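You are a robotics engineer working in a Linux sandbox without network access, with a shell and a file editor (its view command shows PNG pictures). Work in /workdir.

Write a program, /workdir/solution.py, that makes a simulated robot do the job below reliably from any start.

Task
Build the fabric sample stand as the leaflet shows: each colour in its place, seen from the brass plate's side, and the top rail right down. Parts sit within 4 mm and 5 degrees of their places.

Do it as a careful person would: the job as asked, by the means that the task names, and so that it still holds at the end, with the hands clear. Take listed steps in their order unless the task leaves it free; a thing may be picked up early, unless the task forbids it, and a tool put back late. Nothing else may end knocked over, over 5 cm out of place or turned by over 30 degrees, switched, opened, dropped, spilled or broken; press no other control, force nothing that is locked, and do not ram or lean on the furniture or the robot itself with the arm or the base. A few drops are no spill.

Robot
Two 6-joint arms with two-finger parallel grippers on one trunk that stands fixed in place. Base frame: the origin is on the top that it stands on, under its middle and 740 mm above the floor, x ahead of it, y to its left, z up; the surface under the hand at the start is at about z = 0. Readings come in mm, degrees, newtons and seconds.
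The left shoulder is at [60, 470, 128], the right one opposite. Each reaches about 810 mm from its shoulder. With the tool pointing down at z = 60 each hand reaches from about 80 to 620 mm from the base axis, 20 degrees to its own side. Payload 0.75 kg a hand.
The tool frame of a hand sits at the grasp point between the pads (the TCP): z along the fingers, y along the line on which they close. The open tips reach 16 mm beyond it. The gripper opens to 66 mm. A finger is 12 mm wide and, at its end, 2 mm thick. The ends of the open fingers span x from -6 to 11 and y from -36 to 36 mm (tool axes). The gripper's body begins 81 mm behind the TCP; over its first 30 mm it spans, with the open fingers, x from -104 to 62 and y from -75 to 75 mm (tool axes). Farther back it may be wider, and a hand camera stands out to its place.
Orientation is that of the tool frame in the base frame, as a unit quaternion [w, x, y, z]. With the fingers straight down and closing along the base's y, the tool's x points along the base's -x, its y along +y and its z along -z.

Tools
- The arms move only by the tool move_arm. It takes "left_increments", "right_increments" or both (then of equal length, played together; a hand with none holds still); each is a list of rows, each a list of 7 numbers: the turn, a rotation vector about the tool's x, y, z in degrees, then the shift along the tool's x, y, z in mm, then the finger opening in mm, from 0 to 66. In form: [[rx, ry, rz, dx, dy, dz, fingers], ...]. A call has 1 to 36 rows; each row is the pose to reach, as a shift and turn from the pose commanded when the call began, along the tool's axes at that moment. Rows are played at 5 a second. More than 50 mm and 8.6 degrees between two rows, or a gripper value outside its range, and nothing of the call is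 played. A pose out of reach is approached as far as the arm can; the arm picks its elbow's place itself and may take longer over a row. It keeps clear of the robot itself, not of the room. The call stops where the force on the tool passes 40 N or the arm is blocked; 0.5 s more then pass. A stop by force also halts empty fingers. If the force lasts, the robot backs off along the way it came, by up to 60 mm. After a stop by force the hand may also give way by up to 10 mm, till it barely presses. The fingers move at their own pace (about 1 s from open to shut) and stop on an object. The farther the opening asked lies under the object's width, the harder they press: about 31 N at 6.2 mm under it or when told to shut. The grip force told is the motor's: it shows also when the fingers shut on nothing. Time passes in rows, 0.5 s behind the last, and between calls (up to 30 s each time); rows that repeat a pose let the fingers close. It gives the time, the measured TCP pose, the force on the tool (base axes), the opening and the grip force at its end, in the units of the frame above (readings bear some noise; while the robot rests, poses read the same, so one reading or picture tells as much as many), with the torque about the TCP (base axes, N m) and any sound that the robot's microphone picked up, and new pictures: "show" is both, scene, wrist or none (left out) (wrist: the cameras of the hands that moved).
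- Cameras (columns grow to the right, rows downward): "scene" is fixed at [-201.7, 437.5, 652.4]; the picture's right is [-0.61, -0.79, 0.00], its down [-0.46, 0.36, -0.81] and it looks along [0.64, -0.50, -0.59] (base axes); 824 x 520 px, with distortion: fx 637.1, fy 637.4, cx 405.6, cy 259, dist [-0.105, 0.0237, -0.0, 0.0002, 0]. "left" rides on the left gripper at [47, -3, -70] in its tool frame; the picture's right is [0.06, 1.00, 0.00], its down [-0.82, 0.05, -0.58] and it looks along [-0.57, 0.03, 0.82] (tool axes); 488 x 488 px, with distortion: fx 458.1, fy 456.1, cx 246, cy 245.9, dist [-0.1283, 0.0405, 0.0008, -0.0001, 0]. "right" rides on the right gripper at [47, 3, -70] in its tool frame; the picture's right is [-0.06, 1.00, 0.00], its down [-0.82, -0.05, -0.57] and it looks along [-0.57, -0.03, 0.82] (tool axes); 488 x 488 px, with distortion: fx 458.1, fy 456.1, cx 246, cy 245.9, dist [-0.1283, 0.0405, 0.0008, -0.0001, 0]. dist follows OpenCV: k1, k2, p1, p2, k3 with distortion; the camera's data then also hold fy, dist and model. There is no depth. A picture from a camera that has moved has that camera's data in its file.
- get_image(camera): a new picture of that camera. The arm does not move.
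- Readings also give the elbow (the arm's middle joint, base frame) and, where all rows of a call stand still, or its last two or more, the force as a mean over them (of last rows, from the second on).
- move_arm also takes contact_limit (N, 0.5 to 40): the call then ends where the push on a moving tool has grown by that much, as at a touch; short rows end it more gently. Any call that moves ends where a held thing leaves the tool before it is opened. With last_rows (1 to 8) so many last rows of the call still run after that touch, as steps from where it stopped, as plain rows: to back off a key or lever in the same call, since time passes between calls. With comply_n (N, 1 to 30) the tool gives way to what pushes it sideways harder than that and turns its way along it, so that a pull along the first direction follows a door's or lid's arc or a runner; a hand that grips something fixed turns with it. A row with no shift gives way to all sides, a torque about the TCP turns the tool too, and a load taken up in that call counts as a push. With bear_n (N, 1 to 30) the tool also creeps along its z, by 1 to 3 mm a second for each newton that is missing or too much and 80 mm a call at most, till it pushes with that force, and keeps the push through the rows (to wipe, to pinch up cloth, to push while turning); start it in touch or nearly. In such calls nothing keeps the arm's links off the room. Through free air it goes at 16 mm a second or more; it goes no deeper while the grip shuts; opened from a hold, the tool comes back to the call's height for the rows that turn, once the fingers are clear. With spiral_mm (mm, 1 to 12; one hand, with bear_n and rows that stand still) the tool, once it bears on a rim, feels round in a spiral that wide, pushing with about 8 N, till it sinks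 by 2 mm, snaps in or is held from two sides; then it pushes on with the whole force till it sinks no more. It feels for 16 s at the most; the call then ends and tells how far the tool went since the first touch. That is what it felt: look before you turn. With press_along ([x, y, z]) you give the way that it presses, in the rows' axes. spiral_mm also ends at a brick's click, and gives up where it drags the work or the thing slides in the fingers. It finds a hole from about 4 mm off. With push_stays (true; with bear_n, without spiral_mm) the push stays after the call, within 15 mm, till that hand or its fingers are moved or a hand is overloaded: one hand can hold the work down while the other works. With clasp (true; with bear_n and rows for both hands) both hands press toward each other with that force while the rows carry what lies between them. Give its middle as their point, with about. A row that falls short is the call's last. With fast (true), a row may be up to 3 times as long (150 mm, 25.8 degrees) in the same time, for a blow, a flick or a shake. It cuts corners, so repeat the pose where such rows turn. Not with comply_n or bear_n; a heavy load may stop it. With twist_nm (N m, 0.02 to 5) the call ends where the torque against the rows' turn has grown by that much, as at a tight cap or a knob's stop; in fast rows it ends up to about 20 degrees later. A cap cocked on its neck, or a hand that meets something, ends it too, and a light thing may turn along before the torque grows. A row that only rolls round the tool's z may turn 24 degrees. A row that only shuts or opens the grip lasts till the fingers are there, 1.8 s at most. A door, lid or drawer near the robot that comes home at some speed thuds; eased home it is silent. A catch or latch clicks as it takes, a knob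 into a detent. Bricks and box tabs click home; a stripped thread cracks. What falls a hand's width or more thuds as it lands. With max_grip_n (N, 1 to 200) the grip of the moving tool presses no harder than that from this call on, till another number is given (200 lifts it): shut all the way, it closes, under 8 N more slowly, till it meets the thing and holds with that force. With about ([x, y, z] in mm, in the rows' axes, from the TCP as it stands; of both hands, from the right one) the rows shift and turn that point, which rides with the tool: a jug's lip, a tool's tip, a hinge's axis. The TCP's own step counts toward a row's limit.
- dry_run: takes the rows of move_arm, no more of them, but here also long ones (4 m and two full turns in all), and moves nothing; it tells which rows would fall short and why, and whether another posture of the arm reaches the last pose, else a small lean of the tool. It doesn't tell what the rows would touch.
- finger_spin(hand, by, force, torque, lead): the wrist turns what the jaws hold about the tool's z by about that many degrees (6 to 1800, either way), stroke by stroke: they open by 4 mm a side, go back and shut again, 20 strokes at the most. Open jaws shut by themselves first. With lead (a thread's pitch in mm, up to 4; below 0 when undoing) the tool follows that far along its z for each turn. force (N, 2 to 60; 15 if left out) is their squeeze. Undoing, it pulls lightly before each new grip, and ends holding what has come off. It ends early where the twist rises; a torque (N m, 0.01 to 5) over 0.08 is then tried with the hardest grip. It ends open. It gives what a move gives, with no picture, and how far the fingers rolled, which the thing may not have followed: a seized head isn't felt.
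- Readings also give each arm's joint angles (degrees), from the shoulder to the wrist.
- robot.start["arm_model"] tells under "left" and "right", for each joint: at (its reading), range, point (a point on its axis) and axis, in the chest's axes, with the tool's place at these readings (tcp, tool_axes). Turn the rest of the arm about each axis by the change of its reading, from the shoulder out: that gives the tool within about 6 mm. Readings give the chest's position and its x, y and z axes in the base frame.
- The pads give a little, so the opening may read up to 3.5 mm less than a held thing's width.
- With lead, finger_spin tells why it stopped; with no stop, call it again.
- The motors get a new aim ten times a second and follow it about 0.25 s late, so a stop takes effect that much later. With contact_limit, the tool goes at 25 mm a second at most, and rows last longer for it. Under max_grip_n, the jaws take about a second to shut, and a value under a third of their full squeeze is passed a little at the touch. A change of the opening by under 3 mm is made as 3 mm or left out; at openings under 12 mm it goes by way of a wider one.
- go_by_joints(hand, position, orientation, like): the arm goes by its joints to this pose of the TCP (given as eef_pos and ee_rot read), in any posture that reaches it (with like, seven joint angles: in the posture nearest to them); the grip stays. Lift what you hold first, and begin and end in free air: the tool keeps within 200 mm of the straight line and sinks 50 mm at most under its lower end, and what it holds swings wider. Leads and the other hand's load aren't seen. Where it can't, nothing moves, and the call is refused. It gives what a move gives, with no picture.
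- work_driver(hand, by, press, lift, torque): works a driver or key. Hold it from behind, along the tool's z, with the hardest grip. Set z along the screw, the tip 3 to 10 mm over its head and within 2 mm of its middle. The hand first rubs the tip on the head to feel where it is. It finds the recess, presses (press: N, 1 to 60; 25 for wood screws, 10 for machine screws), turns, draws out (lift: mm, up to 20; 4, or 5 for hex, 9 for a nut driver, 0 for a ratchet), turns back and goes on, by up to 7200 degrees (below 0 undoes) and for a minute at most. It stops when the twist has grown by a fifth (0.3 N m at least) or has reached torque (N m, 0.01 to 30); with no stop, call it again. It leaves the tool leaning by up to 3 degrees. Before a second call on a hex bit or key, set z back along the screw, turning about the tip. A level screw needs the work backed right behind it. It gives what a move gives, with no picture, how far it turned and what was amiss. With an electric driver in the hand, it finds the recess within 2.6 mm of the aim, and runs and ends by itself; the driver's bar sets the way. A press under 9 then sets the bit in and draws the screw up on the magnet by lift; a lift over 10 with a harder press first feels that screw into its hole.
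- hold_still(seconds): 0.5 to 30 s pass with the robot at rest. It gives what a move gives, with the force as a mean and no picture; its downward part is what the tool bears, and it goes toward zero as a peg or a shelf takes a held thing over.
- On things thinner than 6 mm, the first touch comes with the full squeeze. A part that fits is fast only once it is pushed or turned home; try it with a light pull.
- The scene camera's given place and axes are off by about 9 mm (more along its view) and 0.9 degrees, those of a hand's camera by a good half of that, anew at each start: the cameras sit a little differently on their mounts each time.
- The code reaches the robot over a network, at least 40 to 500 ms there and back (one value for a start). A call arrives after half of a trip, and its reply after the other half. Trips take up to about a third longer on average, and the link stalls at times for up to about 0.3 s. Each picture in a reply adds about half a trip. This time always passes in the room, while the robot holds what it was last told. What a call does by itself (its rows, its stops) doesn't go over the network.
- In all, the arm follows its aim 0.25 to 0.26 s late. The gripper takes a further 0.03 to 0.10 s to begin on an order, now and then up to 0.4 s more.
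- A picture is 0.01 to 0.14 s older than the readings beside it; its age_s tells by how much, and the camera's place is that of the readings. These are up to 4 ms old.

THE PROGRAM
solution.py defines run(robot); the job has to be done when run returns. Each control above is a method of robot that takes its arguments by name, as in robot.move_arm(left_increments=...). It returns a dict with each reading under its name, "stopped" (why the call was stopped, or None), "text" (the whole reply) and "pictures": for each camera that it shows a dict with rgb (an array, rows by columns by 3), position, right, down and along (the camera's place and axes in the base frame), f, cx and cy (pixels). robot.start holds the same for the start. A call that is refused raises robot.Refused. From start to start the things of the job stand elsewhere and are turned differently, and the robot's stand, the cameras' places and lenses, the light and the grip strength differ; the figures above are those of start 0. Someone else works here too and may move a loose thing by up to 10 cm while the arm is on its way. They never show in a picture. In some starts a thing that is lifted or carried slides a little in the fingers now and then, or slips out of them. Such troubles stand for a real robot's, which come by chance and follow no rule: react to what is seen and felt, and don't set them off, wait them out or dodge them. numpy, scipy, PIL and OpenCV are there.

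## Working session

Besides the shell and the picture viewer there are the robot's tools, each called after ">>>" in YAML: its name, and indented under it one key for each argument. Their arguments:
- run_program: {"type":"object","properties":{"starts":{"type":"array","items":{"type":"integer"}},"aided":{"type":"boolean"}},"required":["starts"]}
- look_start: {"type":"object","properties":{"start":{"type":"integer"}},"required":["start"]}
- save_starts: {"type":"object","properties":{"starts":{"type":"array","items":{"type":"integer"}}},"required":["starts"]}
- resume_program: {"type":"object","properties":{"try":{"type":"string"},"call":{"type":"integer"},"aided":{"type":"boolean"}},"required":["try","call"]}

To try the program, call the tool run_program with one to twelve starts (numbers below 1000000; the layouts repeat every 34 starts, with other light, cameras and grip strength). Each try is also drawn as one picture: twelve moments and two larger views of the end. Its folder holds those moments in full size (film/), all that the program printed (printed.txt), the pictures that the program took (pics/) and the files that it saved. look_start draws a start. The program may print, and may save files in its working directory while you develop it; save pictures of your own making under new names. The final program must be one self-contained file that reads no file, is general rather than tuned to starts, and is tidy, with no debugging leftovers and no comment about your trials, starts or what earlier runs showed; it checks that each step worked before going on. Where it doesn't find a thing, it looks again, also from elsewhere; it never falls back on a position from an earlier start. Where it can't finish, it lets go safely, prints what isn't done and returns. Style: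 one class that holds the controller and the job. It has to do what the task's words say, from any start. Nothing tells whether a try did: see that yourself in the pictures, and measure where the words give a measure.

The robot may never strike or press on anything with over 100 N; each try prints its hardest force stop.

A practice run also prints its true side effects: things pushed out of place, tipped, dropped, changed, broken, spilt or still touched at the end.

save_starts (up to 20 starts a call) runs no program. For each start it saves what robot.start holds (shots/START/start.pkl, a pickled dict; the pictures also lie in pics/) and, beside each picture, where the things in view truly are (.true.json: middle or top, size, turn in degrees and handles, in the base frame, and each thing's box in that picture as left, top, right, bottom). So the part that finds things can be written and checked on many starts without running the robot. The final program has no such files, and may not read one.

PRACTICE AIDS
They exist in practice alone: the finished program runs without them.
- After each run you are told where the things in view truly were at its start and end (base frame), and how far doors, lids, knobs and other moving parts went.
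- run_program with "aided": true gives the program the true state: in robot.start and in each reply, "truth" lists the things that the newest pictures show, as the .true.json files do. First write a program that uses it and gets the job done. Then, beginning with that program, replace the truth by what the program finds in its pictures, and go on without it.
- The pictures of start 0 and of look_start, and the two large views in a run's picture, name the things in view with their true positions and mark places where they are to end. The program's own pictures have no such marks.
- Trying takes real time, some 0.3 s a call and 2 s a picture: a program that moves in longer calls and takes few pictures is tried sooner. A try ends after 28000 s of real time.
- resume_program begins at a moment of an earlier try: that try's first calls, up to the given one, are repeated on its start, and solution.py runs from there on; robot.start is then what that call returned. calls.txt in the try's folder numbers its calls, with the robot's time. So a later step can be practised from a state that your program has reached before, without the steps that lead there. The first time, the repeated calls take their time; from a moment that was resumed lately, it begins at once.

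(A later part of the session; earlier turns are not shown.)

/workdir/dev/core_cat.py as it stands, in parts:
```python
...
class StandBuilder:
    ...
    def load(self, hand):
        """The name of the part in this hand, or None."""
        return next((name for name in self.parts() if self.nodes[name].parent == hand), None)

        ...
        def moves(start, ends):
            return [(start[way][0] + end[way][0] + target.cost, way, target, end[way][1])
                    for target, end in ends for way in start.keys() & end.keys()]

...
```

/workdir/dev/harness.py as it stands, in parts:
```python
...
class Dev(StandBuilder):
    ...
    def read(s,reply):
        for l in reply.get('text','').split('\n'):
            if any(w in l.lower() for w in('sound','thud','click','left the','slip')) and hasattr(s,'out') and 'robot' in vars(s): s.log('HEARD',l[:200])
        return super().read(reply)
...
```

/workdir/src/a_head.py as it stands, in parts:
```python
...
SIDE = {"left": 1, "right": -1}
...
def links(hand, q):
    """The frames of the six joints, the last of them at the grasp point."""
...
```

```bash
cd /workdir && cut -c1-190 runs/015_start3/out.txt | head -150
```

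```text
[48 t148 c1] PLAN post 4 left lean 45 [0.  0.7] to [ 290. -138.   11.   -0.    0.   -0.] fall 0
[50 t157 c1] fit 1 l {'post rack': 1.0, 'post 0': 0.62, 'post 1': 0.67, 'post 2': 0.86, 'post 3': 0.9, 'post 4': 0.93} [-1.   0.7  0.5  0.1 -0.   0. ]
[52 t161 c1]   trim 0 [-0.9  0.9 -1.5] [0.3 0.2 0. ]
[54 t164 c1]   trim 1 [-0.5 -0.5 -1.2] [ 0.1  0.3 -0.2]
[56 t168 c1] TAKE post 4 True 20.7 [0.  0.9 1.1 0.  0.  0. ]
[60 t189 c2] fit 2 r {'base': 0.8} [-0.3 -0.1  1.2 -0.  -0.2 -0. ]
[60 t189 c3] fit 2 r {'post 4': 0.94} [ 2.  -4.   1.1 -1.1 -0.3  0.3]
[60 t189 c3]   watch True rel [ 1.  -1.1 42.3 -0.6 -0.   0.2] slip [ 0.8 -4.1  1.4 -1.1 -0.3  0.2] est [ 290.6 -138.3  126.6] [-0.6  0.  -0.3] true ([287.0, -136.0, 125.0], -90.0, 1)
[61 t190 c3] fit 3 l {'post 4': 0.94} [ 1.1  2.4 -1.5  0.4 -0.5 -0.1]
[62 t192 c3]   slid [ 0.3  1.  25.8  0.3  0.   0. ] [1.6, -3.9, 5.3] 20.7
[64 t194 c3]   trim 2 [-0.5  0.3 -1.9] [0.1 0.2 0. ]
[65 t195 c3] fit 4 r {'base': 0.76} [-0.3 -0.2  0.6 -0.  -0.2  0. ]
[65 t195 c3] fit 4 r {'post 4': 0.97} [ 0.1 -0.6 -0.1 -0.   0.   0.2]
[65 t195 c3]   watch True rel [ 0.  -0.4 25.5  0.1  0.2  0.2] slip [ 1.7 -2.7 -0.5 -0.6 -0.6  0.5] est [ 289.4 -138.4  109.9] [ 0.   0.2 -0.3] true ([285.0, -136.0, 109.0], -90.0, 1)
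[65 t195 c3]   trim 0 [ 0.  -0.3 -1.5] [0.1 0.2 0.2]
[66 t198 c3]   slid [ 0.  -0.1  7.7  0.2  0.2  0.1] [2.8, -2.8, 5.2] 20.7
[67 t200 c3]   slid [-0.1 -1.7  0.8 -0.2  0.2  0.2] [4.2, -7.2, 9.4] 20.7
[70 t204 c3] fit 5 r {'base': 0.83, 'post 4': 0.95} [-0.1 -0.3  0.5 -0.  -0.1  0. ]
[70 t204 c3] LEAVE post 4 True [ 0.1 -0.2  0.5 -0.1 -0.   0.7] est [ 289.  -138.2   84.9] [-0.2 -0.   0.3] true ([285.0, -136.0, 85.0], -90.0, 0)
[70 t204 c3] MARK post 4
[70 t204 c4] PLAN post 3 left lean 35 [0.  0.8] to [289. -70.  11.  -0.   0.  -0.] fall 0
[72 t213 c4] fit 6 l {'post rack': 1.0, 'post 0': 0.9, 'post 1': 0.93, 'post 2': 0.79, 'post 3': 0.92} [-0.4  0.5  0.3  0.1 -0.   0.3]
[74 t217 c4]   trim 0 [ 0.5 -0.5  0.3] [ 0.4 -0.1  0. ]
[75 t218 c4]   trim 0 [-0.  -0.   0.4] [0.1 0.2 0.1]
[77 t223 c4] TAKE post 3 True 20.7 [-0.   0.5 -0.1 -0.1 -0.  -0. ]
[81 t237 c5] fit 7 r {'base': 0.84, 'post 4': 0.77} [-0.6 -0.4  0.4 -0.  -0.1  0. ]
[81 t237 c5] fit 7 r {'post 3': 0.93} [ 0.5 -2.4 -0.3 -0.7 -0.1  0.4]
[81 t237 c5]   watch True rel [ 2.1 -1.8 46.4 -0.6  0.   0.3] slip [ 0.4 -2.4 -0.2 -0.7 -0.1  0.3] est [291.  -71.4 130.8] [-0.7  0.  -0.1] true ([287.0, -69.0, 130.0], -90.0, 0)
[82 t239 c5] fit 8 l {'post 3': 0.89} [ 0.8  1.3  0.1  0.2 -0.3 -0. ]
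[83 t240 c5]   slid [-1.4 -0.3 26.3 -0.2  0.3 -0. ] [2.4, -2.6, 5.3] 20.7
[88 t246 c5]   trim 5 [-0.4 -0.   0.5] [ 0.  -0.  -0.2]
[89 t247 c5] fit 9 r {'base': 0.88, 'post 4': 0.76} [-0.1 -0.5  0.3 -0.  -0.1  0. ]
[89 t247 c5] fit 9 r {'post 3': 0.98} [-0.  -0.5 -0.4  0.   0.   0.3]
[89 t247 c5]   watch True rel [ 0.1 -0.3 27.6  0.1 -0.1  0.1] slip [ 1.2 -1.5 -0.5 -0.5 -0.4  0.5] est [288.6 -70.7 112. ] [-0.  -0.1 -0.4] true ([284.0, -69.0, 112.0], -91.0, 0)
[89 t247 c5]   trim 0 [ 0.1 -0.2  0.6] [ 0.1 -0.1  0.1]
[90 t250 c5]   slid [ 0.8  0.4  9.   0.  -0.2  0. ] [0.3, -0.7, 4.9] 20.7
[91 t252 c5]   slid [ 0.5  0.2  1.1 -0.1 -0.1  0.1] [1.5, -0.8, 7.2] 20.7
[94 t256 c5] fit 10 r {'base': 0.88, 'post 3': 0.95, 'post 4': 0.77} [-0.1 -0.2  0.3 -0.  -0.1  0. ]
[94 t256 c5] LEAVE post 3 True [ 0.2 -0.2  0.1 -0.1  0.   0.7] est [288.6 -70.6  84.5] [-0.1 -0.   0.3] true ([285.0, -68.0, 85.0], -90.0, 0)
[94 t256 c5] MARK post 3
[94 t256 c6] PLAN post 2 left lean 15 [0. 1.] to [289.  -3.  11.  -0.  -0.  -0.] fall 0
[96 t264 c7] fit 11 l {'post rack': 1.0, 'post 0': 0.92, 'post 1': 0.9, 'post 2': 0.89} [ 0.3 -0.1  0.1 -0.  -0.   0.1]
[98 t267 c7]   trim 0 [-0.2  0.1  0.8] [-0.1 -0.1  0. ]
[99 t269 c7]   trim 0 [ 0.1 -0.1  0.1] [-0.2 -0.1  0.1]
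[101 t274 c7] TAKE post 2 True 20.7 [ 0.   0.4  0.2  0.2 -0.  -0. ]
[104 t285 c8] fit 12 r {'base': 0.89, 'post 3': 0.96, 'post 4': 1.0} [-0.3 -0.2 -0.  -0.1 -0.   0. ]
[104 t285 c8] fit 12 r {'post 2': 0.99} [-0.1 -1.3 -0.9 -0.3  0.1  0.1]
[104 t285 c8]   watch True rel [-0.4  0.3 43.5  0.   0.3  0.2] slip [-0.1 -1.3 -0.9 -0.3  0.1  0. ] est [288.5  -2.2 127.7] [-0.   0.2 -0.2] true ([284.0, 0.0, 128.0], -91.0, 0)
[105 t286 c8] fit 13 l {'post 2': 0.8} [ 0.7  0.8  0.8  0.4 -0.2 -0.2]
[106 t288 c8]   slid [ 0.1 -1.  30.1 -0.   0.   0.1] [9.4, -17.5, 3.8] 20.7
[111 t294 c8]   trim 5 [0.2 0.  1.8] [0.  0.1 0.1]
[112 t295 c8] fit 14 r {'base': 0.86, 'post 3': 0.94, 'post 4': 1.0} [-0.  -0.1  0.1 -0.  -0.   0. ]
[112 t295 c8] fit 14 r {'post 2': 1.0} [-0.4 -0.3 -0.2 -0.2  0.   0.1]
[112 t295 c8]   watch True rel [-0.1 -0.7 29.1 -0.2  0.1  0.2] slip [ 0.6 -0.9 -0.4 -0.1 -0.2 -0. ] est [289.2  -2.9 113.5] [-0.3  0.1 -0.2] true ([284.0, -1.0, 114.0], -91.0, 0)
[113 t296 c8]   trim 1 [ 0.3  0.2 -0.5] [ 0.1 -0.1 -0.2]
[114 t299 c8]   slid [ 0.8 -0.7  7.6  0.  -0.2 -0.1] [1.1, -1.3, 4.9] 20.7
[115 t301 c8]   slid [ 1.4 -2.8  0.8 -0.4 -0.2  0.1] [4.8, -7.1, 13.0] 20.7
[118 t305 c8] fit 15 r {'base': 0.85, 'post 2': 0.98, 'post 3': 0.96, 'post 4': 1.0} [-0.1 -0.2  0.1 -0.  -0.   0. ]
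[118 t305 c8] LEAVE post 2 True [ 0.1 -0.2  0.3  0.  -0.   1.1] est [289.1  -2.7  84.6] [-0.1 -0.1  0.7] true ([285.0, 0.0, 85.0], -90.0, 0)
[118 t305 c8] MARK post 2
[118 t305 c10] PLAN post 1 left lean 15 [0. 1.] to [290.  65.  11.  -0.  -0.  -0.] fall 0
[120 t313 c10] fit 16 l {'post rack': 1.0, 'post 0': 0.93, 'post 1': 0.89} [-0.4 -0.2  0.1 -0.   0.   0.1]
[122 t317 c10]   trim 0 [ 1.  -1.4 -0.3] [-0.2 -0.2 -0. ]
[124 t320 c10]   trim 1 [ 0.7 -0.1  1.6] [ 0.3 -0.1 -0.3]
[126 t324 c10] TAKE post 1 True 20.7 [-0.  -1.3 -1.9 -0.4 -0.  -0. ]
[129 t335 c11] fit 17 r {'base': 0.74, 'post 2': 0.96, 'post 3': 1.0, 'post 4': 0.0} [-0.3  0.1 -0.2 -0.   0.  -0.1]
[129 t335 c11] fit 17 r {'post 1': 0.95} [-0.5 -2.3 -0.5 -1.2  0.1  0.6]
[129 t335 c11]   watch True rel [-0.8 -1.1 46.8 -1.1  0.1  0.8] slip [-0.2 -2.3 -0.5 -1.2  0.1  0.4] est [289.  66. 131.] [-1.2  0.1  0.3] true ([284.0, 68.0, 131.0], -90.0, 0)
[130 t336 c11] fit 18 l {'post 1': 0.85} [ 1.5  1.8  0.6  1.  -0.6 -0.2]
[131 t338 c11]   slid [ 0.5  0.1 28.5  0.  -0.1  0.1] [1.0, -1.6, 6.0] 20.7
[131 t338 c11]   trim 0 [0.5 0.2 1.5] [ 0.  -0.1  0.1]
[132 t339 c12] fit 19 r {'base': 0.79, 'post 2': 0.91, 'post 3': 1.0, 'post 4': 0.0} [ 0.1  0.  -0.4 -0.   0.1 -0.1]
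[132 t339 c12] fit 19 r {'post 1': 0.97} [-0.6  0.1 -0.4 -0.   0.   0.2]
[132 t339 c12]   watch True rel [-0.4  0.3 27.8  0.  -0.1  0.4] slip [ 1.2 -0.6 -0.4 -0.2 -0.5  0.4] est [290.5  66.5 112.2] [-0.  -0.1 -0.3] true ([285.0, 68.0, 112.0], -90.0, 0)
[132 t339 c12]   trim 0 [-0.4  0.3  0.8] [ 0.  -0.1  0.4]
[133 t342 c12]   slid [ 0.   0.1  7.2 -0.   0.2 -0.1] [1.2, -2.5, 5.8] 20.7
[134 t344 c12]   slid [ 1.1 -2.6  0.7 -0.5 -0.2 -0.2] [5.1, -6.3, 15.1] 20.7
[137 t348 c12] fit 20 r {'base': 0.77, 'post 1': 0.99, 'post 2': 0.9, 'post 3': 1.0, 'post 4': 0.0} [-0.2 -0.  -0.2 -0.   0.  -0.1]
[137 t348 c12] LEAVE post 1 True [-0.1  0.1  0.5 -0.1 -0.1  0.6] est [290.8  66.5  84.8] [-0.2 -0.1 -0.1] true ([285.0, 68.0, 85.0], -91.0, 0)
[137 t348 c12] MARK post 1
[137 t348 c13] PLAN post 0 left lean 15 [0. 1.] to [292. 134.  11.  -0.  -0.  -1.] fall 0
[139 t355 c13] fit 21 l {'post rack': 1.0, 'post 0': 0.87} [-1.1 -0.3  0.  -0.  -0.  -0.1]
[141 t358 c13]   trim 0 [-0.8  0.  -0.2] [-0.1  0.1 -0.3]
[142 t360 c13]   trim 0 [ 0.5  0.8 -0.3] [-0.1  0.  -0.1]
[144 t365 c13] TAKE post 0 True 20.7 [ 0.   0.1  0.9  0.1  0.  -0. ]
[147 t374 c14] fit 22 r {'base': 0.83, 'post 1': 0.96, 'post 2': 1.0, 'post 3': 0.0, 'post 4': 0.0} [-0.   0.3 -0.2 -0.   0.  -0.1]
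[147 t374 c15] fit 22 r {'post 0': 0.98} [ 0.2 -0.2  0.1 -0.6 -0.   0.2]
[147 t374 c15]   watch True rel [-0.1 -0.8 50.6 -1.2 -0.4  0. ] slip [ 0.1 -0.3  0.1 -0.6 -0.   0.1] est [291.3 135.3 134.9] [-1.2 -0.5 -0.7] true ([285.0, 136.0, 134.0], -92.0, 1)
[148 t376 c15] fit 23 l {'post 0': 0.83} [ 0.9  0.4 -0.   0.7 -0.3 -0.2]
[149 t378 c15]   slid [ 0.3 -0.8 28.3 -0.1  0.1 -0.1] [1.1, -1.7, 5.8] 20.7
[150 t379 c15]   trim 1 [ 0.3 -0.1  0.8] [0.  0.1 0.2]
[151 t380 c15] fit 24 r {'base': 0.82, 'post 1': 0.92, 'post 2': 1.0, 'post 3': 0.0, 'post 4': 0.0} [-0.3 -0.  -0.2 -0.   0.  -0.1]
[151 t380 c15] fit 24 r {'post 0': 0.97} [-0.5 -0.4 -0.5 -0.2  0.   0.1]
[151 t380 c15]   watch True rel [-0.3 -0.5 27.1 -0.2  0.2  0.2] slip [ 0.9 -0.3 -0.4 -0.1 -0.4  0. ] est [292.6 134.5 111.4] [-0.2  0.1 -0.5] true ([286.0, 136.0, 111.0], -91.0, 1)
[151 t380 c15]   trim 0 [-0.3 -0.4  0.1] [-0.2  0.2  0.2]
[152 t382 c15]   slid [-0.3 -0.6  8.   0.   0.   0.1] [1.6, -2.4, 5.8] 20.7
[153 t384 c15]   slid [-0.  -2.7  0.8 -0.4 -0.  -0. ] [4.5, -6.3, 15.7] 20.7
[156 t389 c15] fit 25 r {'base': 0.77, 'post 0': 0.98, 'post 1': 0.94, 'post 2': 1.0, 'post 3': 0.0, 'post 4': 0.0} [-0.3 -0.1 -0.2 -0.   0.  -0. ]
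[156 t389 c15] LEAVE post 0 True [-0.5  0.3  0.8 -0.1 -0.1  0.8] est [292.  135.3  85.1] [-0.2 -0.2  0. ] true ([285.0, 136.0, 85.0], -91.0, 0)
[156 t389 c15] MARK post 0
[156 t389 c16] PLAN right tile 1 right lean 30 [-0.  -0.9] to [292. 101.  33.  -0.  -0.  -1.] fall 72.0
[158 t398 c16] fit 26 r {'right rack': 0.89, 'right tile 0': 0.87, 'right tile 1': 0.98, 'right tile 2': 0.97, 'right tile 3': 0.75} [-0.5 -0.4  1.  -0.   0.   0. ]
[160 t402 c16]   trim 0 [-0.2  0.9  0.6] [ 0.1 -0.4 -0. ]
[164 t407 c16]   trim 3 [ 0.3 -0.5 -0. ] [-0.   0.4  0. ]
[166 t412 c16] TAKE right tile 1 True 10.9 [ 0.  -0.5 -0.1 -0.  -0.  -0. ]
[171 t435 c17] fit 27 l {'base': 0.71, 'post 0': 0.93, 'post 1': 0.97, 'post 2': 0.95, 'post 3': 0.95, 'post 4': 0.89} [ 1.7 -0.9  0.9 -0.1 -0.1  0.1]
[171 t435 c17] fit 27 l {'right tile 1': 0.88} [ 0.2  1.5  1.3  1.2 -0.1  0.2]
[171 t435 c17]   watch True rel [  0.9   3.9 145.8   1.   -0.2  -0.2] slip [ 0.1  1.5  1.3  1.2 -0.   0. ] est [293.3 103.9 207.5] [ 1.  -0.2 -0.9] true ([287.0, 106.0, 207.0], -91.0, 1)
[172 t436 c17] fit 28 r {'right tile 1': 0.61} [-0.8 -0.   0.2  0.   0.4 -0.1]
[173 t438 c17]   slid [  0.5   1.1 112.1  -1.3   0.6  -0. ] [8.7, 17.3, 3.6] 10.9
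[177 t443 c17]   trim 4 [-0.4  0.1  0.7] [-0.5  0.4 -0.1]
[178 t444 c17] fit 29 l {'base': 0.74, 'post 0': 0.98, 'post 1': 0.89, 'post 2': 0.97, 'post 3': 1.0, 'post 4': 0.85} [ 0.7 -0.3  0.3 -0.1 -0.   0. ]
[178 t444 c17] fit 29 l {'right tile 1': 0.79} [ 0.4  0.5  0.6  0.2 -0.   0. ]
[178 t444 c17]   watch True rel [ -0.3   0.6 131.   -0.2   0.4  -0.1] slip [-0.4  1.8  2.   1.3  0.2  0.1] est [292.6 101.  192.7] [-0.3  0.3 -0.8] true ([287.0, 103.0, 192.0], -91.0, 1)
[180 t446 c17]   trim 2 [ 0.   0.4 -0.1] [-0.4  0.1  0.3]
[181 t449 c17]   slid [  1.3   0.7 116.9   0.6  -0.4   0. ] [14.4, 30.1, 8.0] 10.9
[182 t451 c17]   slid [  0.1  -0.8 135.9  -0.4   0.3  -0.2] [-13.9, -29.1, -12.2] 10.9
[184 t456 c18] fit 30 l {'base': 0.81, 'post 0': 0.98, 'post 1': 0.97, 'post 2': 0.95, 'post 3': 0.84, 'post 4': 0.94} [ 0.6  0.1  0.1 -0.  -0.   0.1]
[184 t456 c18] fit 30 l {'right tile 1': 0.78} [ 0.1 -0.5 -0.3 -0.2 -0.   0. ]
[184 t456 c18]   watch True rel [  0.3  -1.  136.1  -0.6   0.2  -0.2] slip [-0.4  1.5  1.7  1.1  0.2  0.1] est [293.3  99.7 197.8] [-0.7  0.2 -0.8] true ([287.0, 102.0, 197.0], -91.0, 1)
[185 t457 c18] fit 31 r {'right tile 1': 0.66} [ 0.   0.3 -0.   0.1  0.   0.1]
[186 t458 c18]   slid [  0.7   1.4 136.2   0.9  -0.2  -0.2] [14.9, 32.2, 11.5] 10.9
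[188 t461 c18]   trim 2 [-0.6 -0.2  0.6] [-0.5  0.4 -0. ]
[189 t462 c18] fit 32 l {'base': 0.85, 'post 0': 0.97, 'post 1': 0.98, 'post 2': 0.98, 'post 3': 0.79, 'post 4': 0.97} [ 0.4  0.1  0.  -0.   0.   0.1]
[189 t462 c18] fit 32 l {'right tile 1': 0.78} [ 0.1 -0.2 -0.1 -0.1 -0.   0. ]
[189 t462 c18]   watch True rel [ -0.4  -0.4 129.9  -0.6   0.4  -0.1] slip [-0.4  1.6  1.6  1.1  0.3  0.2] est [292.7 100.4 191.7] [-0.6  0.4 -0.7] true ([287.0, 102.0, 191.0], -90.0, 1)
[189 t462 c18]   trim 0 [-0.5 -0.3  0.9] [-0.6  0.4 -0.1]
[190 t464 c18]   slid [  1.4   0.1 113.1   0.5  -0.4  -0.4] [14.0, 29.1, 7.4] 10.9
[191 t468 c18]   slid [ 0.7 -0.9 72.9  0.4 -0.2 -0.3] [2.1, 4.8, 8.0] 10.9
[194 t473 c18] fit 33 l {'base': 0.89, 'right tile 1': 0.88, 'post 0': 0.98, 'post 1': 0.97, 'post 2': 0.98, 'post 3': 0.79, 'post 4': 0.94} [ 0.1  0.1  0.1 -0.   0.   0.1]
[194 t473 c18] LEAVE right tile 1 True [ 0.   0.2 -0.6 -0.   0.   0.3] est [293.  100.7  61.2] [-0.1  0.  -0.3] true ([284.0, 103.0, 62.0], -90.0, 0)
[194 t473 c18] MARK right tile 1
[194 t473 c19] PLAN left tile 2 left lean 10 [0. 1.] to [292.  33.  33.  -0.  -0.  -1.] fall 60.0
[196 t481 c20] fit 34 l {'left rack': 0.98, 'left tile 0': 0.25, 'left tile 1': 1.0, 'left tile 2': 0.95, 'left tile 3': 1.0} [-0.6 -0.  -0.1  0.   0.  -0.1]
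[198 t485 c20]   trim 0 [-0.6  0.1  0.7] [-0.  -0.2 -0.2]
[200 t488 c20]   trim 1 [-0.1  0.7 -0.3] [ 0.2 -0.3 -0.1]
[202 t492 c20] TAKE left tile 2 True 10.9 [ 0.  -0.3  1.2 -0.  -0.  -0. ]
[206 t514 c21] fit 35 r {'base': 0.91, 'right tile 1': 0.94, 'post 0': 0.92, 'post 1': 0.99, 'post 2': 0.95, 'post 3': 0.98, 'post 4': 0.0} [-0.9  0.3 -0.3 -0.   0.1 -0. ]
[206 t514 c21] fit 35 r {'left tile 2': 0.74} [ 0.2  2.1  0.9  0.1 -0.1 -0.1]
[206 t514 c21]   watch True rel [  1.3   0.8 145.    0.4   0.    0.3] slip [ 0.1  2.1  0.9  0.1 -0.1 -0. ] est [293.2  33.6 206.8] [ 0.3  0.  -0.3] true ([287.0, 33.0, 206.0], -90.0, 0)
[207 t515 c21] fit 36 l {'left tile 2': 0.91} [ 0.1 -1.6  0.1  0.1 -0.1 -0.5]
[208 t517 c21]   slid [  0.5  -0.7 123.2   0.7   0.4   0.1] [10.1, -17.3, 5.9] 10.9
[210 t519 c21]   trim 2 [ 0.2  0.3 -2.1] [0.6 0.5 0.1]
[211 t520 c21] fit 37 r {'base': 0.94, 'right tile 1': 0.94, 'post 0': 0.91, 'post 1': 0.97, 'post 2': 0.95, 'post 3': 0.95, 'post 4': 0.0} [-0.7  0.2 -0.3 -0.   0.1  0. ]
[211 t520 c21] fit 37 r {'left tile 2': 0.68} [-0.3  0.6 -0.2 -0.1  0.  -0. ]
[211 t520 c21]   watch True rel [  0.3   0.4 127.2   0.5   0.5   0.1] slip [ 0.2  0.9  0.6  0.2 -0.2 -0.5] est [292.6  32.7 189.1] [ 0.4  0.5 -0.5] true ([286.0, 34.0, 189.0], -90.0, 1)
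[211 t520 c21]   trim 0 [ 0.2  0.6 -1.8] [0.5 0.5 0.1]
[212 t523 c21]   slid [ -0.2   0.7 108.5   0.1  -0.1  -0.2] [11.0, -18.7, 5.4] 10.9
[213 t527 c21]   slid [-0.6 -0.3 57.2  0.2  0.2 -0.2] [1.6, -2.9, 5.6] 10.9
[216 t532 c22] fit 38 r {'base': 0.81, 'right tile 1': 0.94, 'left tile 2': 1.0, 'post 0': 0.94, 'post 1': 0.95, 'post 2': 0.94, 'post 3': 0.98, 'post 4': 0.0} [-0.4  0.3 -0.1 -0.   0.   0. 
```

View /workdir/runs/015_start3/film.png

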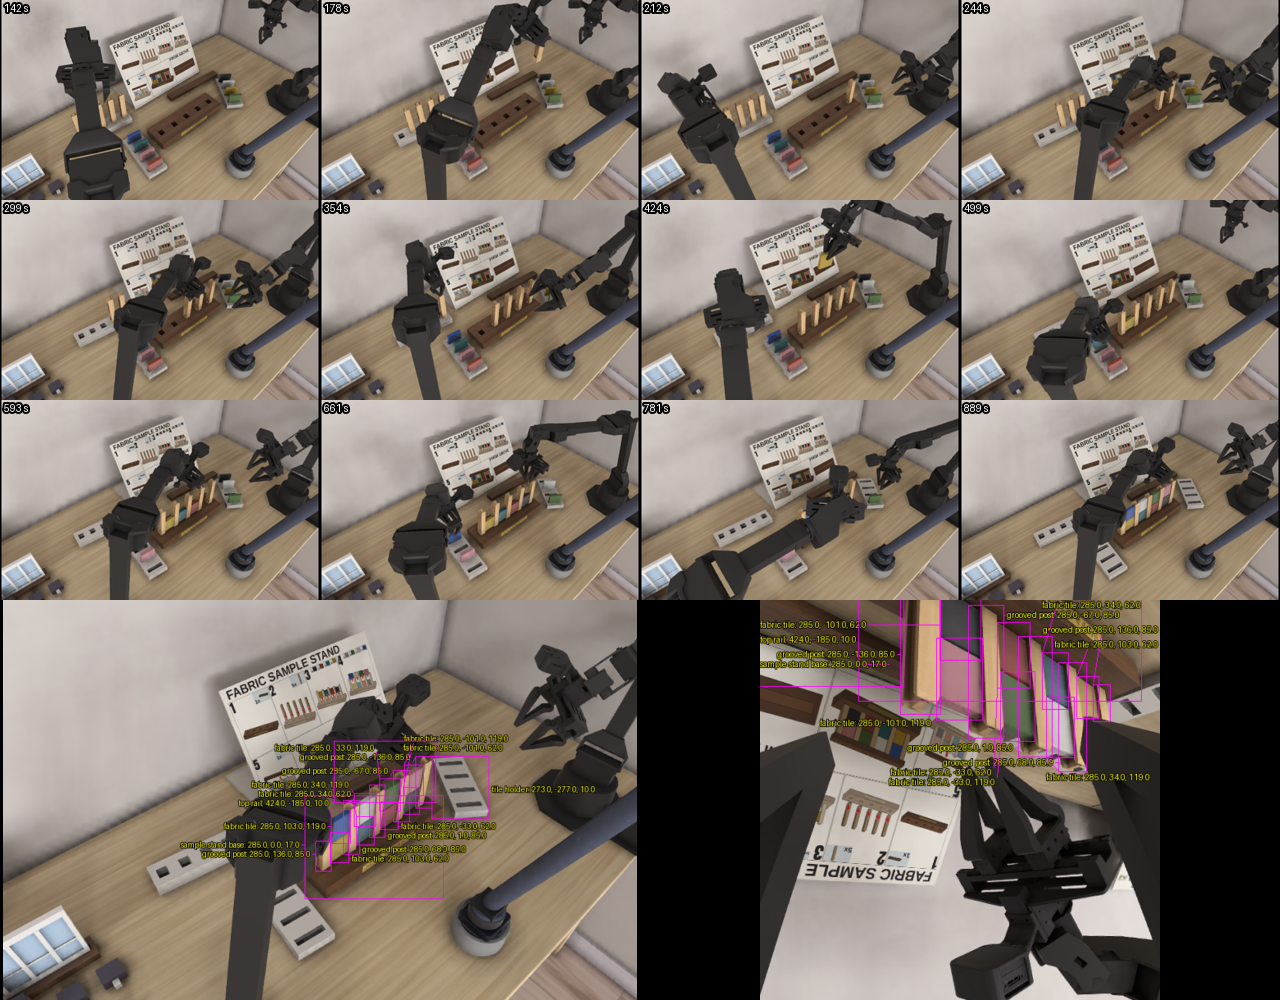

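```bash
cd /workdir && tail -n +151 runs/015_start3/out.txt | grep -v ' fit \|MARK' | cut -c1-170 | grep -v 'trim 0' ; python3 - <<'EOF'
import pickle,numpy as np
np.set_printoptions(suppress=True,linewidth=220,precision=2)
M=pickle.load(open('runs/015_start3/moves.pkl','rb'))
for i,(h,q0,q1,q,leads,way,n) in enumerate(M):
    if np.abs(q-q1)[1:3].max()>0.55: print(i,h[0],n,'q',q1[1:3],'d',(q1-q0)[1:3],'miss',(q-q1)[1:3],'leads',leads[:,1],leads[:,2],way[1:3])
print(len(M))
EOF
```

```text
[216 t532 c22] LEAVE left tile 2 True [-0.1  0.  -0.3  0.  -0.2 -0.1] est [291.8  32.6  61.6] [-0.1 -0.2 -0.7] true ([285.0, 34.0, 62.0], -90.0, 0)
[216 t532 c23] PLAN left tile 0 left lean 30 [0.  0.9] to [291. -35.  33.  -0.  -0.  -1.] fall 72.0
[224 t554 c23] TAKE left tile 0 True 10.9 [-0.   0.1  0.8 -0.  -0.   0. ]
[228 t566 c23]   watch True rel [  0.4   2.3 144.8   1.    0.5   0.1] slip [ 0.1  1.5  1.   0.4 -0.1 -0. ] est [291.3 -33.6 206.7] [ 0.9  0.5 -0.5] true ([285.0, -33.0, 2
[230 t569 c24]   slid [ -0.5  -0.9 124.4   0.5   0.3   0.3] [10.3, -16.5, 4.4] 10.9
[236 t576 c24]   trim 6 [-0.1  0.6 -2.3] [0.5 0.2 0.1]
[237 t577 c24]   watch True rel [  0.    1.  126.    0.4   0.3   0.1] slip [ 0.2  1.1  0.6  0.1  0.  -0.3] est [290.7 -34.8 188. ] [ 0.3  0.3 -0.5] true ([285.0, -34.0, 1
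[242 t583 c24]   trim 5 [-0.5 -0.6  1.6] [-0.3 -0.1 -0.1]
[243 t585 c24]   slid [  0.2  -1.6 110.1  -0.4  -0.1  -0.1] [0.9, -2.6, 5.2] 10.9
[244 t589 c24]   slid [ 0.7 -1.3 71.9 -0.3 -0.1 -0.1] [0.6, -1.8, 4.4] 10.9
[247 t594 c24] LEAVE left tile 0 True [-0.2 -0.1 -1.   0.  -0.2  0. ] est [290.2 -35.8  61. ] [-0.  -0.3 -0.6] true ([284.0, -33.0, 62.0], -90.0, 0)
[247 t594 c25] PLAN right tile 3 right lean 0 [-0. -1.] to [ 290. -104.   34.   -0.   -0.   -1.] fall 44.0
[254 t613 c25] TAKE right tile 3 True 10.9 [ 0.  -0.1  0.5 -0.1 -0.  -0. ]
[258 t632 c27]   watch True rel [  1.   -1.1 146.2  -0.5   0.1   0.4] slip [ 0.2 -1.4  0.5 -0.2 -0.1  0.1] est [ 291.  -104.1  208.2] [-0.6  0.1 -0.3] true ([286.0, -101.
[260 t636 c27]   slid [  0.5   0.7 125.7  -0.5   0.2  -0. ] [10.9, 18.3, 6.7] 10.9
[263 t639 c27]   trim 3 [-0.2  0.5  0.1] [-0.1  0.1 -0. ]
[264 t640 c27]   watch True rel [ -0.5   0.3 128.9  -0.1   0.1  -0. ] slip [ 0.1  0.4  0.5 -0.2 -0.1  0.1] est [ 290.2 -102.5  190.8] [-0.1  0.  -0.7] true ([285.0, -101.
[265 t643 c27]   slid [  0.3  -0.6 109.8   0.1  -0.1  -0. ] [10.3, 16.8, 4.9] 10.9
[266 t648 c27]   slid [-0.5  0.1 42.2 -0.1  0.3 -0. ] [-1.4, -2.5, 3.6] 10.9
[269 t654 c27] LEAVE right tile 3 True [ 0.2  0.2 -0.3 -0.1  0.1  0.4] est [ 291.2 -102.8   61.6] [-0.1  0.  -0.3] true ([285.0, -101.0, 62.0], -90.0, 0)
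[269 t654 c28] PLAN left tile 3 left lean 10 [0. 1.] to [293. 101.  90.  -0.  -0.  -1.] fall 3.0
[276 t672 c28] TAKE left tile 3 True 10.9 [ 0.   0.1  1.7 -0.  -0.  -0. ]
[280 t690 c29]   watch True rel [ 1.2  1.6 90.4  0.4  0.  -0.2] slip [ 0.2  1.3  0.8  0.  -0.1 -0.1] est [293.8 102.6 209.2] [ 0.4 -0.  -0.9] true ([287.0, 102.0, 209.0],
[282 t694 c30]   slid [-0.2 -0.6 71.7  0.1  0.1  0. ] [9.6, -15.1, 4.8] 10.9
[283 t695 c30]   watch True rel [-0.3 -0.3 71.4 -0.1  0.1  0. ] slip [-0.  -0.1  0.9 -0.1 -0.  -0.4] est [292.7 100.6 190.2] [-0.1  0.1 -0.6] true ([286.0, 101.0, 190.0],
[284 t697 c30]   slid [ 0.  -1.2 51.8 -0.2 -0.  -0.1] [0.8, -1.9, 5.3] 10.9
[285 t702 c30]   slid [-1.4 -1.2  3.1 -0.1  0.3  0. ] [0.0, -1.4, 5.2] 10.9
[288 t707 c30] LEAVE left tile 3 True [-0.1 -0.1 -1.1  0.1 -0.1 -0.4] est [292.8 100.6 117.7] [ 0.1 -0.2 -1.1] true ([285.0, 100.0, 119.0], -90.0, 0)
[288 t707 c30] PLAN right tile 2 right lean 20 [-0.  -0.9] to [292.  33.  90.  -0.  -0.  -1.] fall 11.0
[296 t724 c31]   trim 3 [-1.2 -1.1  0.8] [ 0.2 -0.3  0.1]
[298 t728 c31] TAKE right tile 2 True 10.9 [ 0.   1.5 -0.6 -0.3 -0.   0. ]
[302 t748 c31]   watch True rel [ 1.1  0.3 87.1  0.4  0.2  0. ] slip [ 0.   0.2 -0.2  0.7 -0.   0. ] est [293.5  32.7 206. ] [ 0.4  0.2 -0.6] true ([287.0, 34.0, 206.0], 
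[304 t751 c31]   slid [ 0.9 -0.1 66.1 -0.6  0.4 -0.1] [10.7, 22.4, 8.8] 10.9
[310 t758 c31]   trim 6 [-0.3  0.1  0.7] [-0.3  0.2  0.3]
[311 t759 c32]   watch True rel [-0.3 -0.1 72.9 -0.2  0.2  0.3] slip [ 0.2  0.3 -0.1  0.5 -0.2 -0.1] est [292.1  32.7 191.8] [-0.3  0.2 -0.3] true ([286.0, 34.0, 191.0], 
[312 t762 c32]   slid [ 0.   0.7 52.9 -0.   0.  -0.1] [13.7, 23.9, 7.3] 10.9
[313 t765 c32]   slid [ 0.6 -0.3  8.2 -0.1  0.  -0.1] [2.3, 5.2, 7.1] 10.9
[316 t771 c32] LEAVE right tile 2 True [-0.1 -0.  -0.6  0.  -0.2  0. ] est [292.2  32.6 118.3] [-0.  -0.2 -0.6] true ([285.0, 34.0, 119.0], -90.0, 0)
[316 t771 c32] PLAN right tile 0 right lean 10 [-0. -1.] to [292. -35.  90.  -0.  -0.  -1.] fall 0.0
[323 t789 c33] TAKE right tile 0 True 10.9 [ 0.   0.2  0.4  0.1 -0.   0. ]
[326 t801 c34]   watch True rel [ 2.1 -0.1 88.2 -0.1  0.  -0.2] slip [ 0.1 -0.1 -0.3  0.  -0.1  0.1] est [293.7 -35.2 207.2] [-0.2 -0.1 -0.9] true ([288.0, -33.0, 207.0],
[328 t804 c34]   slid [ 0.5 -0.9 62.5 -1.1  0.5 -0.3] [12.2, 20.8, 6.6] 10.9
[330 t806 c34]   trim 2 [ 0.5  0.5 -1.4] [-0.2  0.1  0.1]
[331 t807 c34]   watch True rel [ 1.   0.4 71.4  0.1 -0.   0.1] slip [-0.   0.2 -0.2  0.1  0.  -0.1] est [292.6 -34.7 190.4] [ 0.1 -0.1 -0.6] true ([287.0, -33.0, 190.0],
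[332 t809 c34]   trim 1 [0.2 0.2 0.3] [0.1 0.  0.1]
[333 t811 c34]   slid [-0.8 -0.1 52.4  0.   0.1  0.1] [11.2, 20.5, 6.1] 10.9
[334 t816 c34]   slid [ 1.6  0.8  0.4  0.  -0.  -0. ] [5.8, 9.3, 16.9] 10.9
[337 t822 c34] LEAVE right tile 0 True [ 0.1  0.2 -0.3 -0.1  0.1  0.1] est [292.1 -34.9 118.7] [-0.1  0.  -0.6] true ([285.0, -33.0, 119.0], -90.0, 0)
[337 t822 c35] PLAN left tile 1 left lean 40 [0.  0.8] to [ 291. -103.   91.   -0.   -0.   -1.] fall 23.0
[345 t844 c35] TAKE left tile 1 True 10.9 [-0.   0.2  1.  -0.2 -0.   0. ]
[350 t868 c36]   watch True rel [-0.8  0.2 81.   0.7  0.1 -0.4] slip [ 0.1  0.1 -0.5 -0.3 -0.1 -0.1] est [ 290.  -103.2  200. ] [ 0.7  0.  -1. ] true ([284.0, -103.0, 200
[352 t870 c36]   slid [-0.5 -0.1 66.3  0.7  0.4 -0.1] [7.7, -16.0, 5.5] 10.9
[358 t877 c36]   trim 6 [ 0.2  0.7 -0.4] [ 0.5  0.2 -0.1]
[359 t878 c36]   watch True rel [ 0.6  0.4 72.3  0.2  0.2 -0.2] slip [ 0.3 -0.1 -0.3 -0.3 -0.5 -0.1] est [ 291.4 -102.8  191.3] [ 0.2  0.1 -0.8] true ([285.0, -102.0, 191
[360 t881 c36]   slid [ 0.1  1.  50.8  0.3  0.3  0.1] [9.4, -17.5, 1.8] 10.9
[361 t884 c36]   slid [ 0.1  0.7 19.4  0.2  0.4  0.2] [2.2, -3.3, 6.7] 10.9
[364 t889 c37] LEAVE left tile 1 True [-0.1  0.  -0.5  0.  -0.2 -0.1] est [ 290.5 -103.1  118.5] [-0.1 -0.3 -0.7] true ([285.0, -101.0, 119.0], -90.0, 0)
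4 l 10 q [18.91 86.01] d [-2.27 -4.1 ] miss [1.03 0.19] leads [-1.96 -0.25] [-0.82  0.13] [0 0]
10 l 7 q [36.36 62.46] d [0.4  2.92] miss [ 0.24 -0.65] leads [-2.1  -0.29] [-0.95 -0.27] [1 1]
11 l 4 q [36.76 63.69] d [0.16 1.89] miss [ 0.01 -0.64] leads [-2.1  -0.29] [-0.95 -0.27] [1 1]
12 l 8 q [29.05 67.66] d [-7.9   4.47] miss [ 0.64 -0.21] leads [-2.54 -0.29] [-0.91 -0.14] [0 1]
34 l 4 q [24.45 68.87] d [-0.14  3.46] miss [ 0.11 -0.75] leads [-2.42 -0.07] [-0.49  0.18] [0 1]
42 l 4 q [25.25 73.29] d [0.17 1.76] miss [ 0.04 -0.74] leads [-2.53 -0.2 ] [-0.58 -0.21] [1 1]
46 l 5 q [19.31 82.54] d [1.39 4.17] miss [ 0.52 -0.9 ] leads [-2.65 -0.36] [-0.19  0.23] [1 1]
48 l 10 q [18.31 76.29] d [-1.07 -5.71] miss [-0.25  0.84] leads [-2.25 -0.36] [-0.75 -0.08] [0 0]
59 l 17 q [ 2.02 97.11] d [-19.73  24.96] miss [-0.64  0.2 ] leads [-1.87 -0.06] [-0.92 -0.27] [0 1]
73 l 18 q [-33.25 108.75] d [-32.96  11.73] miss [-0.77 -0.18] leads [-1.23 -0.07] [-0.77  0.07] [0 1]
75 l 26 q [-34.25 120.49] d [-0.06 11.66] miss [-1.4   0.25] leads [-0.53 -0.07] [-0.82 -0.08] [0 1]
76 r 4 q [38.46 40.18] d [-1.51  5.88] miss [1.52 0.13] leads [-1.82 -0.32] [-0.78 -0.01] [0 1]
77 r 1 q [38.87 40.04] d [-1.11 -0.27] miss [ 1.12 -0.7 ] leads [-2.52 -0.32] [-0.36  0.13] [0 0]
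78 r 1 q [39.2  39.15] d [-0.78 -0.2 ] miss [ 0.72 -0.4 ] leads [-3.03 -0.32] [-0.12  0.21] [0 0]
81 r 1 q [39.47 38.12] d [0.06 0.04] miss [-0.02  0.67] leads [-3.34 -0.31] [ 0.   -0.11] [1 1]
83 r 7 q [37.42 45.95] d [-2.05  7.66] miss [-0.21 -0.95] leads [-3.5  -0.31] [ 0.28 -0.01] [0 1]
84 r 7 q [40.02 34.46] d [  2.81 -10.53] miss [-0.29  1.99] leads [-3.5  -0.31] [ 0.28 -0.01] [1 0]
86 r 2 q [38.46 40.2 ] d [-1.26  3.98] miss [-0.31 -0.57] leads [-3.29 -0.31] [0.39 0.33] [0 1]
87 r 1 q [38.54 39.77] d [0.39 0.14] miss [ 0.84 -0.58] leads [-3.29 -0.9 ] [0.51 0.67] [1 1]
88 r 1 q [39.08 39.12] d [-0.31 -0.07] miss [ 0.35 -0.94] leads [-3.53 -0.9 ] [1.07 0.86] [0 0]
90 r 14 q [36.76 54.19] d [-0.03  7.75] miss [-0.67  1.13] leads [-3.53 -0.9 ] [1.07 0.86] [1 1]
91 r 8 q [31.14 53.49] d [-4.96 -1.85] miss [-0.76  1.65] leads [-3.  -0.9] [0.47 0.66] [0 0]
96 l 10 q [ -3.47 121.9 ] d [-4.12 -3.63] miss [0.78 0.16] leads [-1.32  0.21] [-0.69 -0.05] [0 0]
97 r 30 q [-33.25 108.75] d [-63.07  53.87] miss [-1.87  0.38] leads [-2.3 -0.9] [0.4  0.44] [0 1]
99 r 25 q [-17.5  111.62] d [17.74  2.26] miss [-0.76  0.28] leads [-2.3  -0.37] [0.34 0.27] [1 1]
100 l 4 q [21.47 64.62] d [-0.98  4.6 ] miss [ 0.89 -0.36] leads [-1.94  0.01] [-0.93  0.06] [0 1]
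109 l 10 q [-23.56 146.25] d [-6.43 -4.1 ] miss [-1.06 -0.17] leads [-1.62  0.17] [-0.71 -0.02] [0 0]
111 r 5 q [-22.69 112.9 ] d [-4.8   0.68] miss [-1.08  0.49] leads [-1.6  -0.37] [ 0.24 -0.03] [0 1]
112 l 4 q [21.87 68.48] d [-0.65  4.3 ] miss [ 0.58 -0.22] leads [-2.03 -0.1 ] [-0.81  0.07] [0 1]
121 l 1 q [21.98 68.22] d [0.04 0.05] miss [-0.06  0.65] leads [-2.4  -0.11] [-0.86 -0.53] [1 1]
130 r 10 q [ -1.3  118.32] d [-3.85 -3.66] miss [0.21 0.95] leads [-1.74  0.13] [-0.32 -0.2 ] [0 0]
131 l 25 q [-33.25 108.75] d [-50.58  33.64] miss [-1.34 -0.76] leads [-1.69 -0.11] [-0.56 -0.03] [0 1]
134 r 4 q [14.4  74.44] d [-0.67  4.41] miss [ 0.64 -0.29] leads [-2.19 -0.14] [-0.18  0.23] [0 1]
155 r 1 q [-10.7  140.17] d [-0.05 -0.03] miss [-1.1   0.12] leads [-1.81 -0.08] [-0.65  0.08] [0 1]
159 l 21 q [-33.25 108.75] d [-41.08  23.58] miss [-1.   -0.14] leads [-1.19 -0.1 ] [-0.78  0.1 ] [0 1]
160 r 31 q [28.41 50.87] d [ 45.39 -85.63] miss [0.18 0.58] leads [-1.53 -0.01] [-1.1  -0.18] [1 0]
162 r 4 q [27.98 55.33] d [-0.64  4.04] miss [ 0.7  -0.15] leads [-2.02 -0.01] [-1.07 -0.09] [0 1]
172 r 28 q [-18.26 131.73] d [-42.69  69.43] miss [-1.06 -0.15] leads [-1.8  -0.01] [-0.86 -0.03] [0 1]
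178 r 4 q [20.86 65.13] d [-0.83  4.55] miss [0.89 0.32] leads [-2.19 -0.11] [-1.04 -0.01] [0 1]
183 r 19 q [21.89 77.93] d [1.07 8.96] miss [ 0.16 -0.89] leads [-2.49 -0.11] [-0.89  0.03] [1 1]
189 r 25 q [-33.25 108.75] d [-52.55  40.44] miss [-1.5  -0.09] leads [-1.92 -0.11] [-0.65  0.16] [0 1]
191 r 26 q [-35.93 121.91] d [-1.03 12.95] miss [-1.01  0.09] leads [-1.22 -0.11] [-0.67  0.11] [0 1]
192 l 2 q [30.4  58.14] d [-0.73  3.35] miss [ 0.7 -0.4] leads [-1.7  -0.16] [-0.79  0.26] [0 1]
202
```

```bash
cd /workdir && cat > dev/leads.py <<'EOF'
exec(open('dev/off.py').read())
def moments(h,q):
    F=links(h,q); r=lambda p,o:(p-o)[:2]@F[0][:2,0]
    S,E,W,T=F[1][:3,3],F[2][:3,3],F[4][:3,3],F[5][:3,3]; C=W+(T-W)*0.45
    return np.array([r(E,S),r(W,E),r(C,W)])/300
rows=[]
for run in sys.argv[1:]:
    M=pickle.load(open(f'runs/{run}/moves.pkl','rb')); prev={}
    for h,q0,q1,q,leads,way,n in M:
        if h in prev: 
            need=q1+prev[h][way,np.arange(6)]-q; rows.append((h,q,q-q0,way,need,n,run))
        prev[h]=leads
for j in range(6):
  for w in(0,1):
   for h in SIDE:
    R=[r for r in rows if r[0]==h and r[3][j]==w and r[2][j]*(2*w-1)>0.25]
    X=np.array([np.r_[1,moments(r[0],r[1])] for r in R]); y=np.array([r[4][j] for r in R])
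    if j not in(1,2,4): X=X[:,:1]
    if j==2: X=X[:,[0,2,3]]
    if j==4: X=X[:,[0,3]]
    c=np.linalg.lstsq(X,y,rcond=None)[0]; print(j,w,h[0],len(R),'mean',y.mean().round(2),'sd',y.std().round(2),'coef',c,'res',(y-X@c).std().round(2))
if 1:
  for j,w in((1,0),(2,0),(2,1)):
    R=[r for r in rows if r[0]=='right' and r[3][j]==w and r[2][j]*(2*w-1)>0.1]
    print(j,w,' '.join(f"({moments(r[0],r[1])@(1,.6,.6) if j==1 else moments(r[0],r[1])@(0,1,1):.2f} {r[4][j]:.1f} d{r[2][j]:.1f})" for r in sorted(R,key=lambda r:moments(r[0],r[1])@((1,.6,.6) if j==1 else (0,1,1)))))
EOF
python3 dev/leads.py 015_start3 014_start3 012_start3
```

```text
0 0 l 36 mean -0.13 sd 0.12 coef [-0.13] res 0.12
0 0 r 20 mean -0.11 sd 0.21 coef [-0.11] res 0.21
0 1 l 38 mean 0.09 sd 0.13 coef [0.09] res 0.13
0 1 r 24 mean 0.06 sd 0.15 coef [0.06] res 0.15
1 0 l 36 mean -1.82 sd 0.65 coef [-1.61 -1.64  0.18 -0.52] res 0.21
1 0 r 29 mean -2.01 sd 0.76 coef [-0.63 -1.69 -1.03 -0.64] res 0.13
1 1 l 64 mean -0.13 sd 0.19 coef [ 0.9  -0.37 -0.92 -0.36] res 0.14
1 1 r 31 mean -0.1 sd 0.25 coef [ 0.58 -0.5  -0.55 -0.87] res 0.18
2 0 l 35 mean -0.76 sd 0.22 coef [-0.14 -0.69  0.77] res 0.22
2 0 r 31 mean -0.65 sd 0.57 coef [-2.36  1.63  1.72] res 0.55
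2 1 l 84 mean 0.02 sd 0.26 coef [ 0.69 -0.7   0.16] res 0.26
2 1 r 39 mean 0.14 sd 0.29 coef [-0.32  0.54 -0.75] res 0.29
3 0 l 47 mean -0.08 sd 0.22 coef [-0.08] res 0.22
3 0 r 26 mean -0.1 sd 0.25 coef [-0.1] res 0.25
3 1 l 58 mean 0.24 sd 0.26 coef [0.24] res 0.26
3 1 r 21 mean 0.14 sd 0.25 coef [0.14] res 0.25
4 0 l 80 mean -0.25 sd 0.24 coef [-0.19 -0.7 ] res 0.24
4 0 r 38 mean -0.32 sd 0.26 coef [-0.3  -0.28] res 0.26
4 1 l 45 mean 0.13 sd 0.22 coef [ 0.19 -1.06] res 0.21
4 1 r 29 mean 0.02 sd 0.41 coef [ 0.18 -1.91] res 0.4
5 0 l 69 mean -0.14 sd 0.24 coef [-0.14] res 0.24
5 0 r 28 mean -0.19 sd 0.28 coef [-0.19] res 0.28
5 1 l 49 mean 0.22 sd 0.21 coef [0.22] res 0.21
5 1 r 30 mean 0.04 sd 0.27 coef [0.04] res 0.27
1 0 (0.06 -0.9 d-36.9) (0.20 -1.1 d-64.9) (0.21 -1.1 d-54.1) (0.22 -0.9 d-2.0) (0.23 -1.2 d-25.1) (0.39 -1.2 d-6.0) (0.45 -1.4 d-43.8) (0.45 -1.2 d-5.9) (0.48 -1.4 d-5.5) (0.50 -1.5 d-5.0) (0.52 -1.4 d-1.2) (0.61 -1.6 d-33.7) (0.62 -1.5 d-11.5) (0.71 -1.8 d-3.6) (0.78 -1.9 d-5.6) (1.04 -2.3 d-0.3) (1.04 -2.4 d-0.3) (1.05 -2.5 d-1.8) (1.15 -2.7 d-2.1) (1.17 -2.4 d-0.3) (1.17 -2.5 d-0.3) (1.18 -2.6 d-0.3) (1.25 -2.4 d-3.6) (1.30 -2.9 d-0.6) (1.35 -2.8 d-5.7) (1.43 -3.0 d-2.6) (1.44 -3.3 d-2.3) (1.44 -3.2 d-1.6) (1.45 -3.3 d-0.4)
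2 0 (0.88 -0.7 d-0.4) (0.88 -0.7 d-2.7) (0.92 -1.0 d-15.6) (0.93 -0.9 d-28.0) (0.94 -0.7 d-4.1) (0.96 -0.8 d-3.9) (0.97 -0.9 d-32.4) (0.98 -0.7 d-24.7) (0.98 -0.9 d-4.0) (1.00 -0.5 d-8.6) (1.04 -1.1 d-72.3) (1.04 -0.9 d-0.4) (1.04 -0.8 d-10.4) (1.04 -0.9 d-0.2) (1.04 -0.5 d-8.2) (1.06 -0.9 d-8.8) (1.07 -0.9 d-5.9) (1.08 -1.3 d-85.0) (1.08 -0.5 d-0.3) (1.08 -1.0 d-0.2) (1.08 -0.6 d-0.5) (1.09 -1.1 d-5.1) (1.10 -0.7 d-110.7) (1.10 -1.7 d-8.5) (1.10 -0.6 d-11.4) (1.10 0.1 d-0.4) (1.10 1.4 d-1.0) (1.10 0.2 d-0.2) (1.11 0.5 d-0.5) (1.11 0.0 d-0.6) (1.11 -0.1 d-1.0) (1.12 -1.0 d-16.9) (1.12 -0.9 d-7.5) (1.13 -0.6 d-0.2) (1.16 -0.8 d-21.4)
2 1 (0.83 -0.0 d3.0) (0.85 0.3 d2.8) (0.86 0.0 d1.8) (0.87 -0.1 d0.4) (0.87 -0.1 d0.1) (0.88 0.0 d0.1) (0.89 -0.1 d3.3) (0.93 0.4 d2.6) (0.93 0.2 d1.8) (0.94 0.2 d14.5) (0.95 0.3 d3.0) (0.97 0.2 d9.8) (0.98 -0.1 d2.2) (0.99 0.0 d69.3) (0.99 0.3 d15.4) (1.00 -0.1 d48.3) (1.00 0.3 d4.1) (1.00 0.1 d4.0) (1.02 -0.1 d30.2) (1.02 0.2 d24.9) (1.02 0.2 d40.3) (1.02 0.4 d18.0) (1.02 0.3 d54.2) (1.03 0.9 d8.1) (1.04 0.1 d44.7) (1.04 -0.1 d4.9) (1.04 -0.0 d4.2) (1.08 -0.1 d0.2) (1.08 -0.0 d3.9) (1.08 -0.3 d8.3) (1.09 0.5 d4.9) (1.10 0.1 d46.4) (1.10 -0.1 d12.5) (1.11 -0.4 d0.7) (1.11 0.1 d13.0) (1.11 -0.1 d6.0) (1.11 0.6 d3.4) (1.12 -0.2 d1.2) (1.12 0.9 d6.7) (1.13 0.6 d8.3) (1.13 -0.3 d8.9) (1.15 0.2 d2.5)
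```

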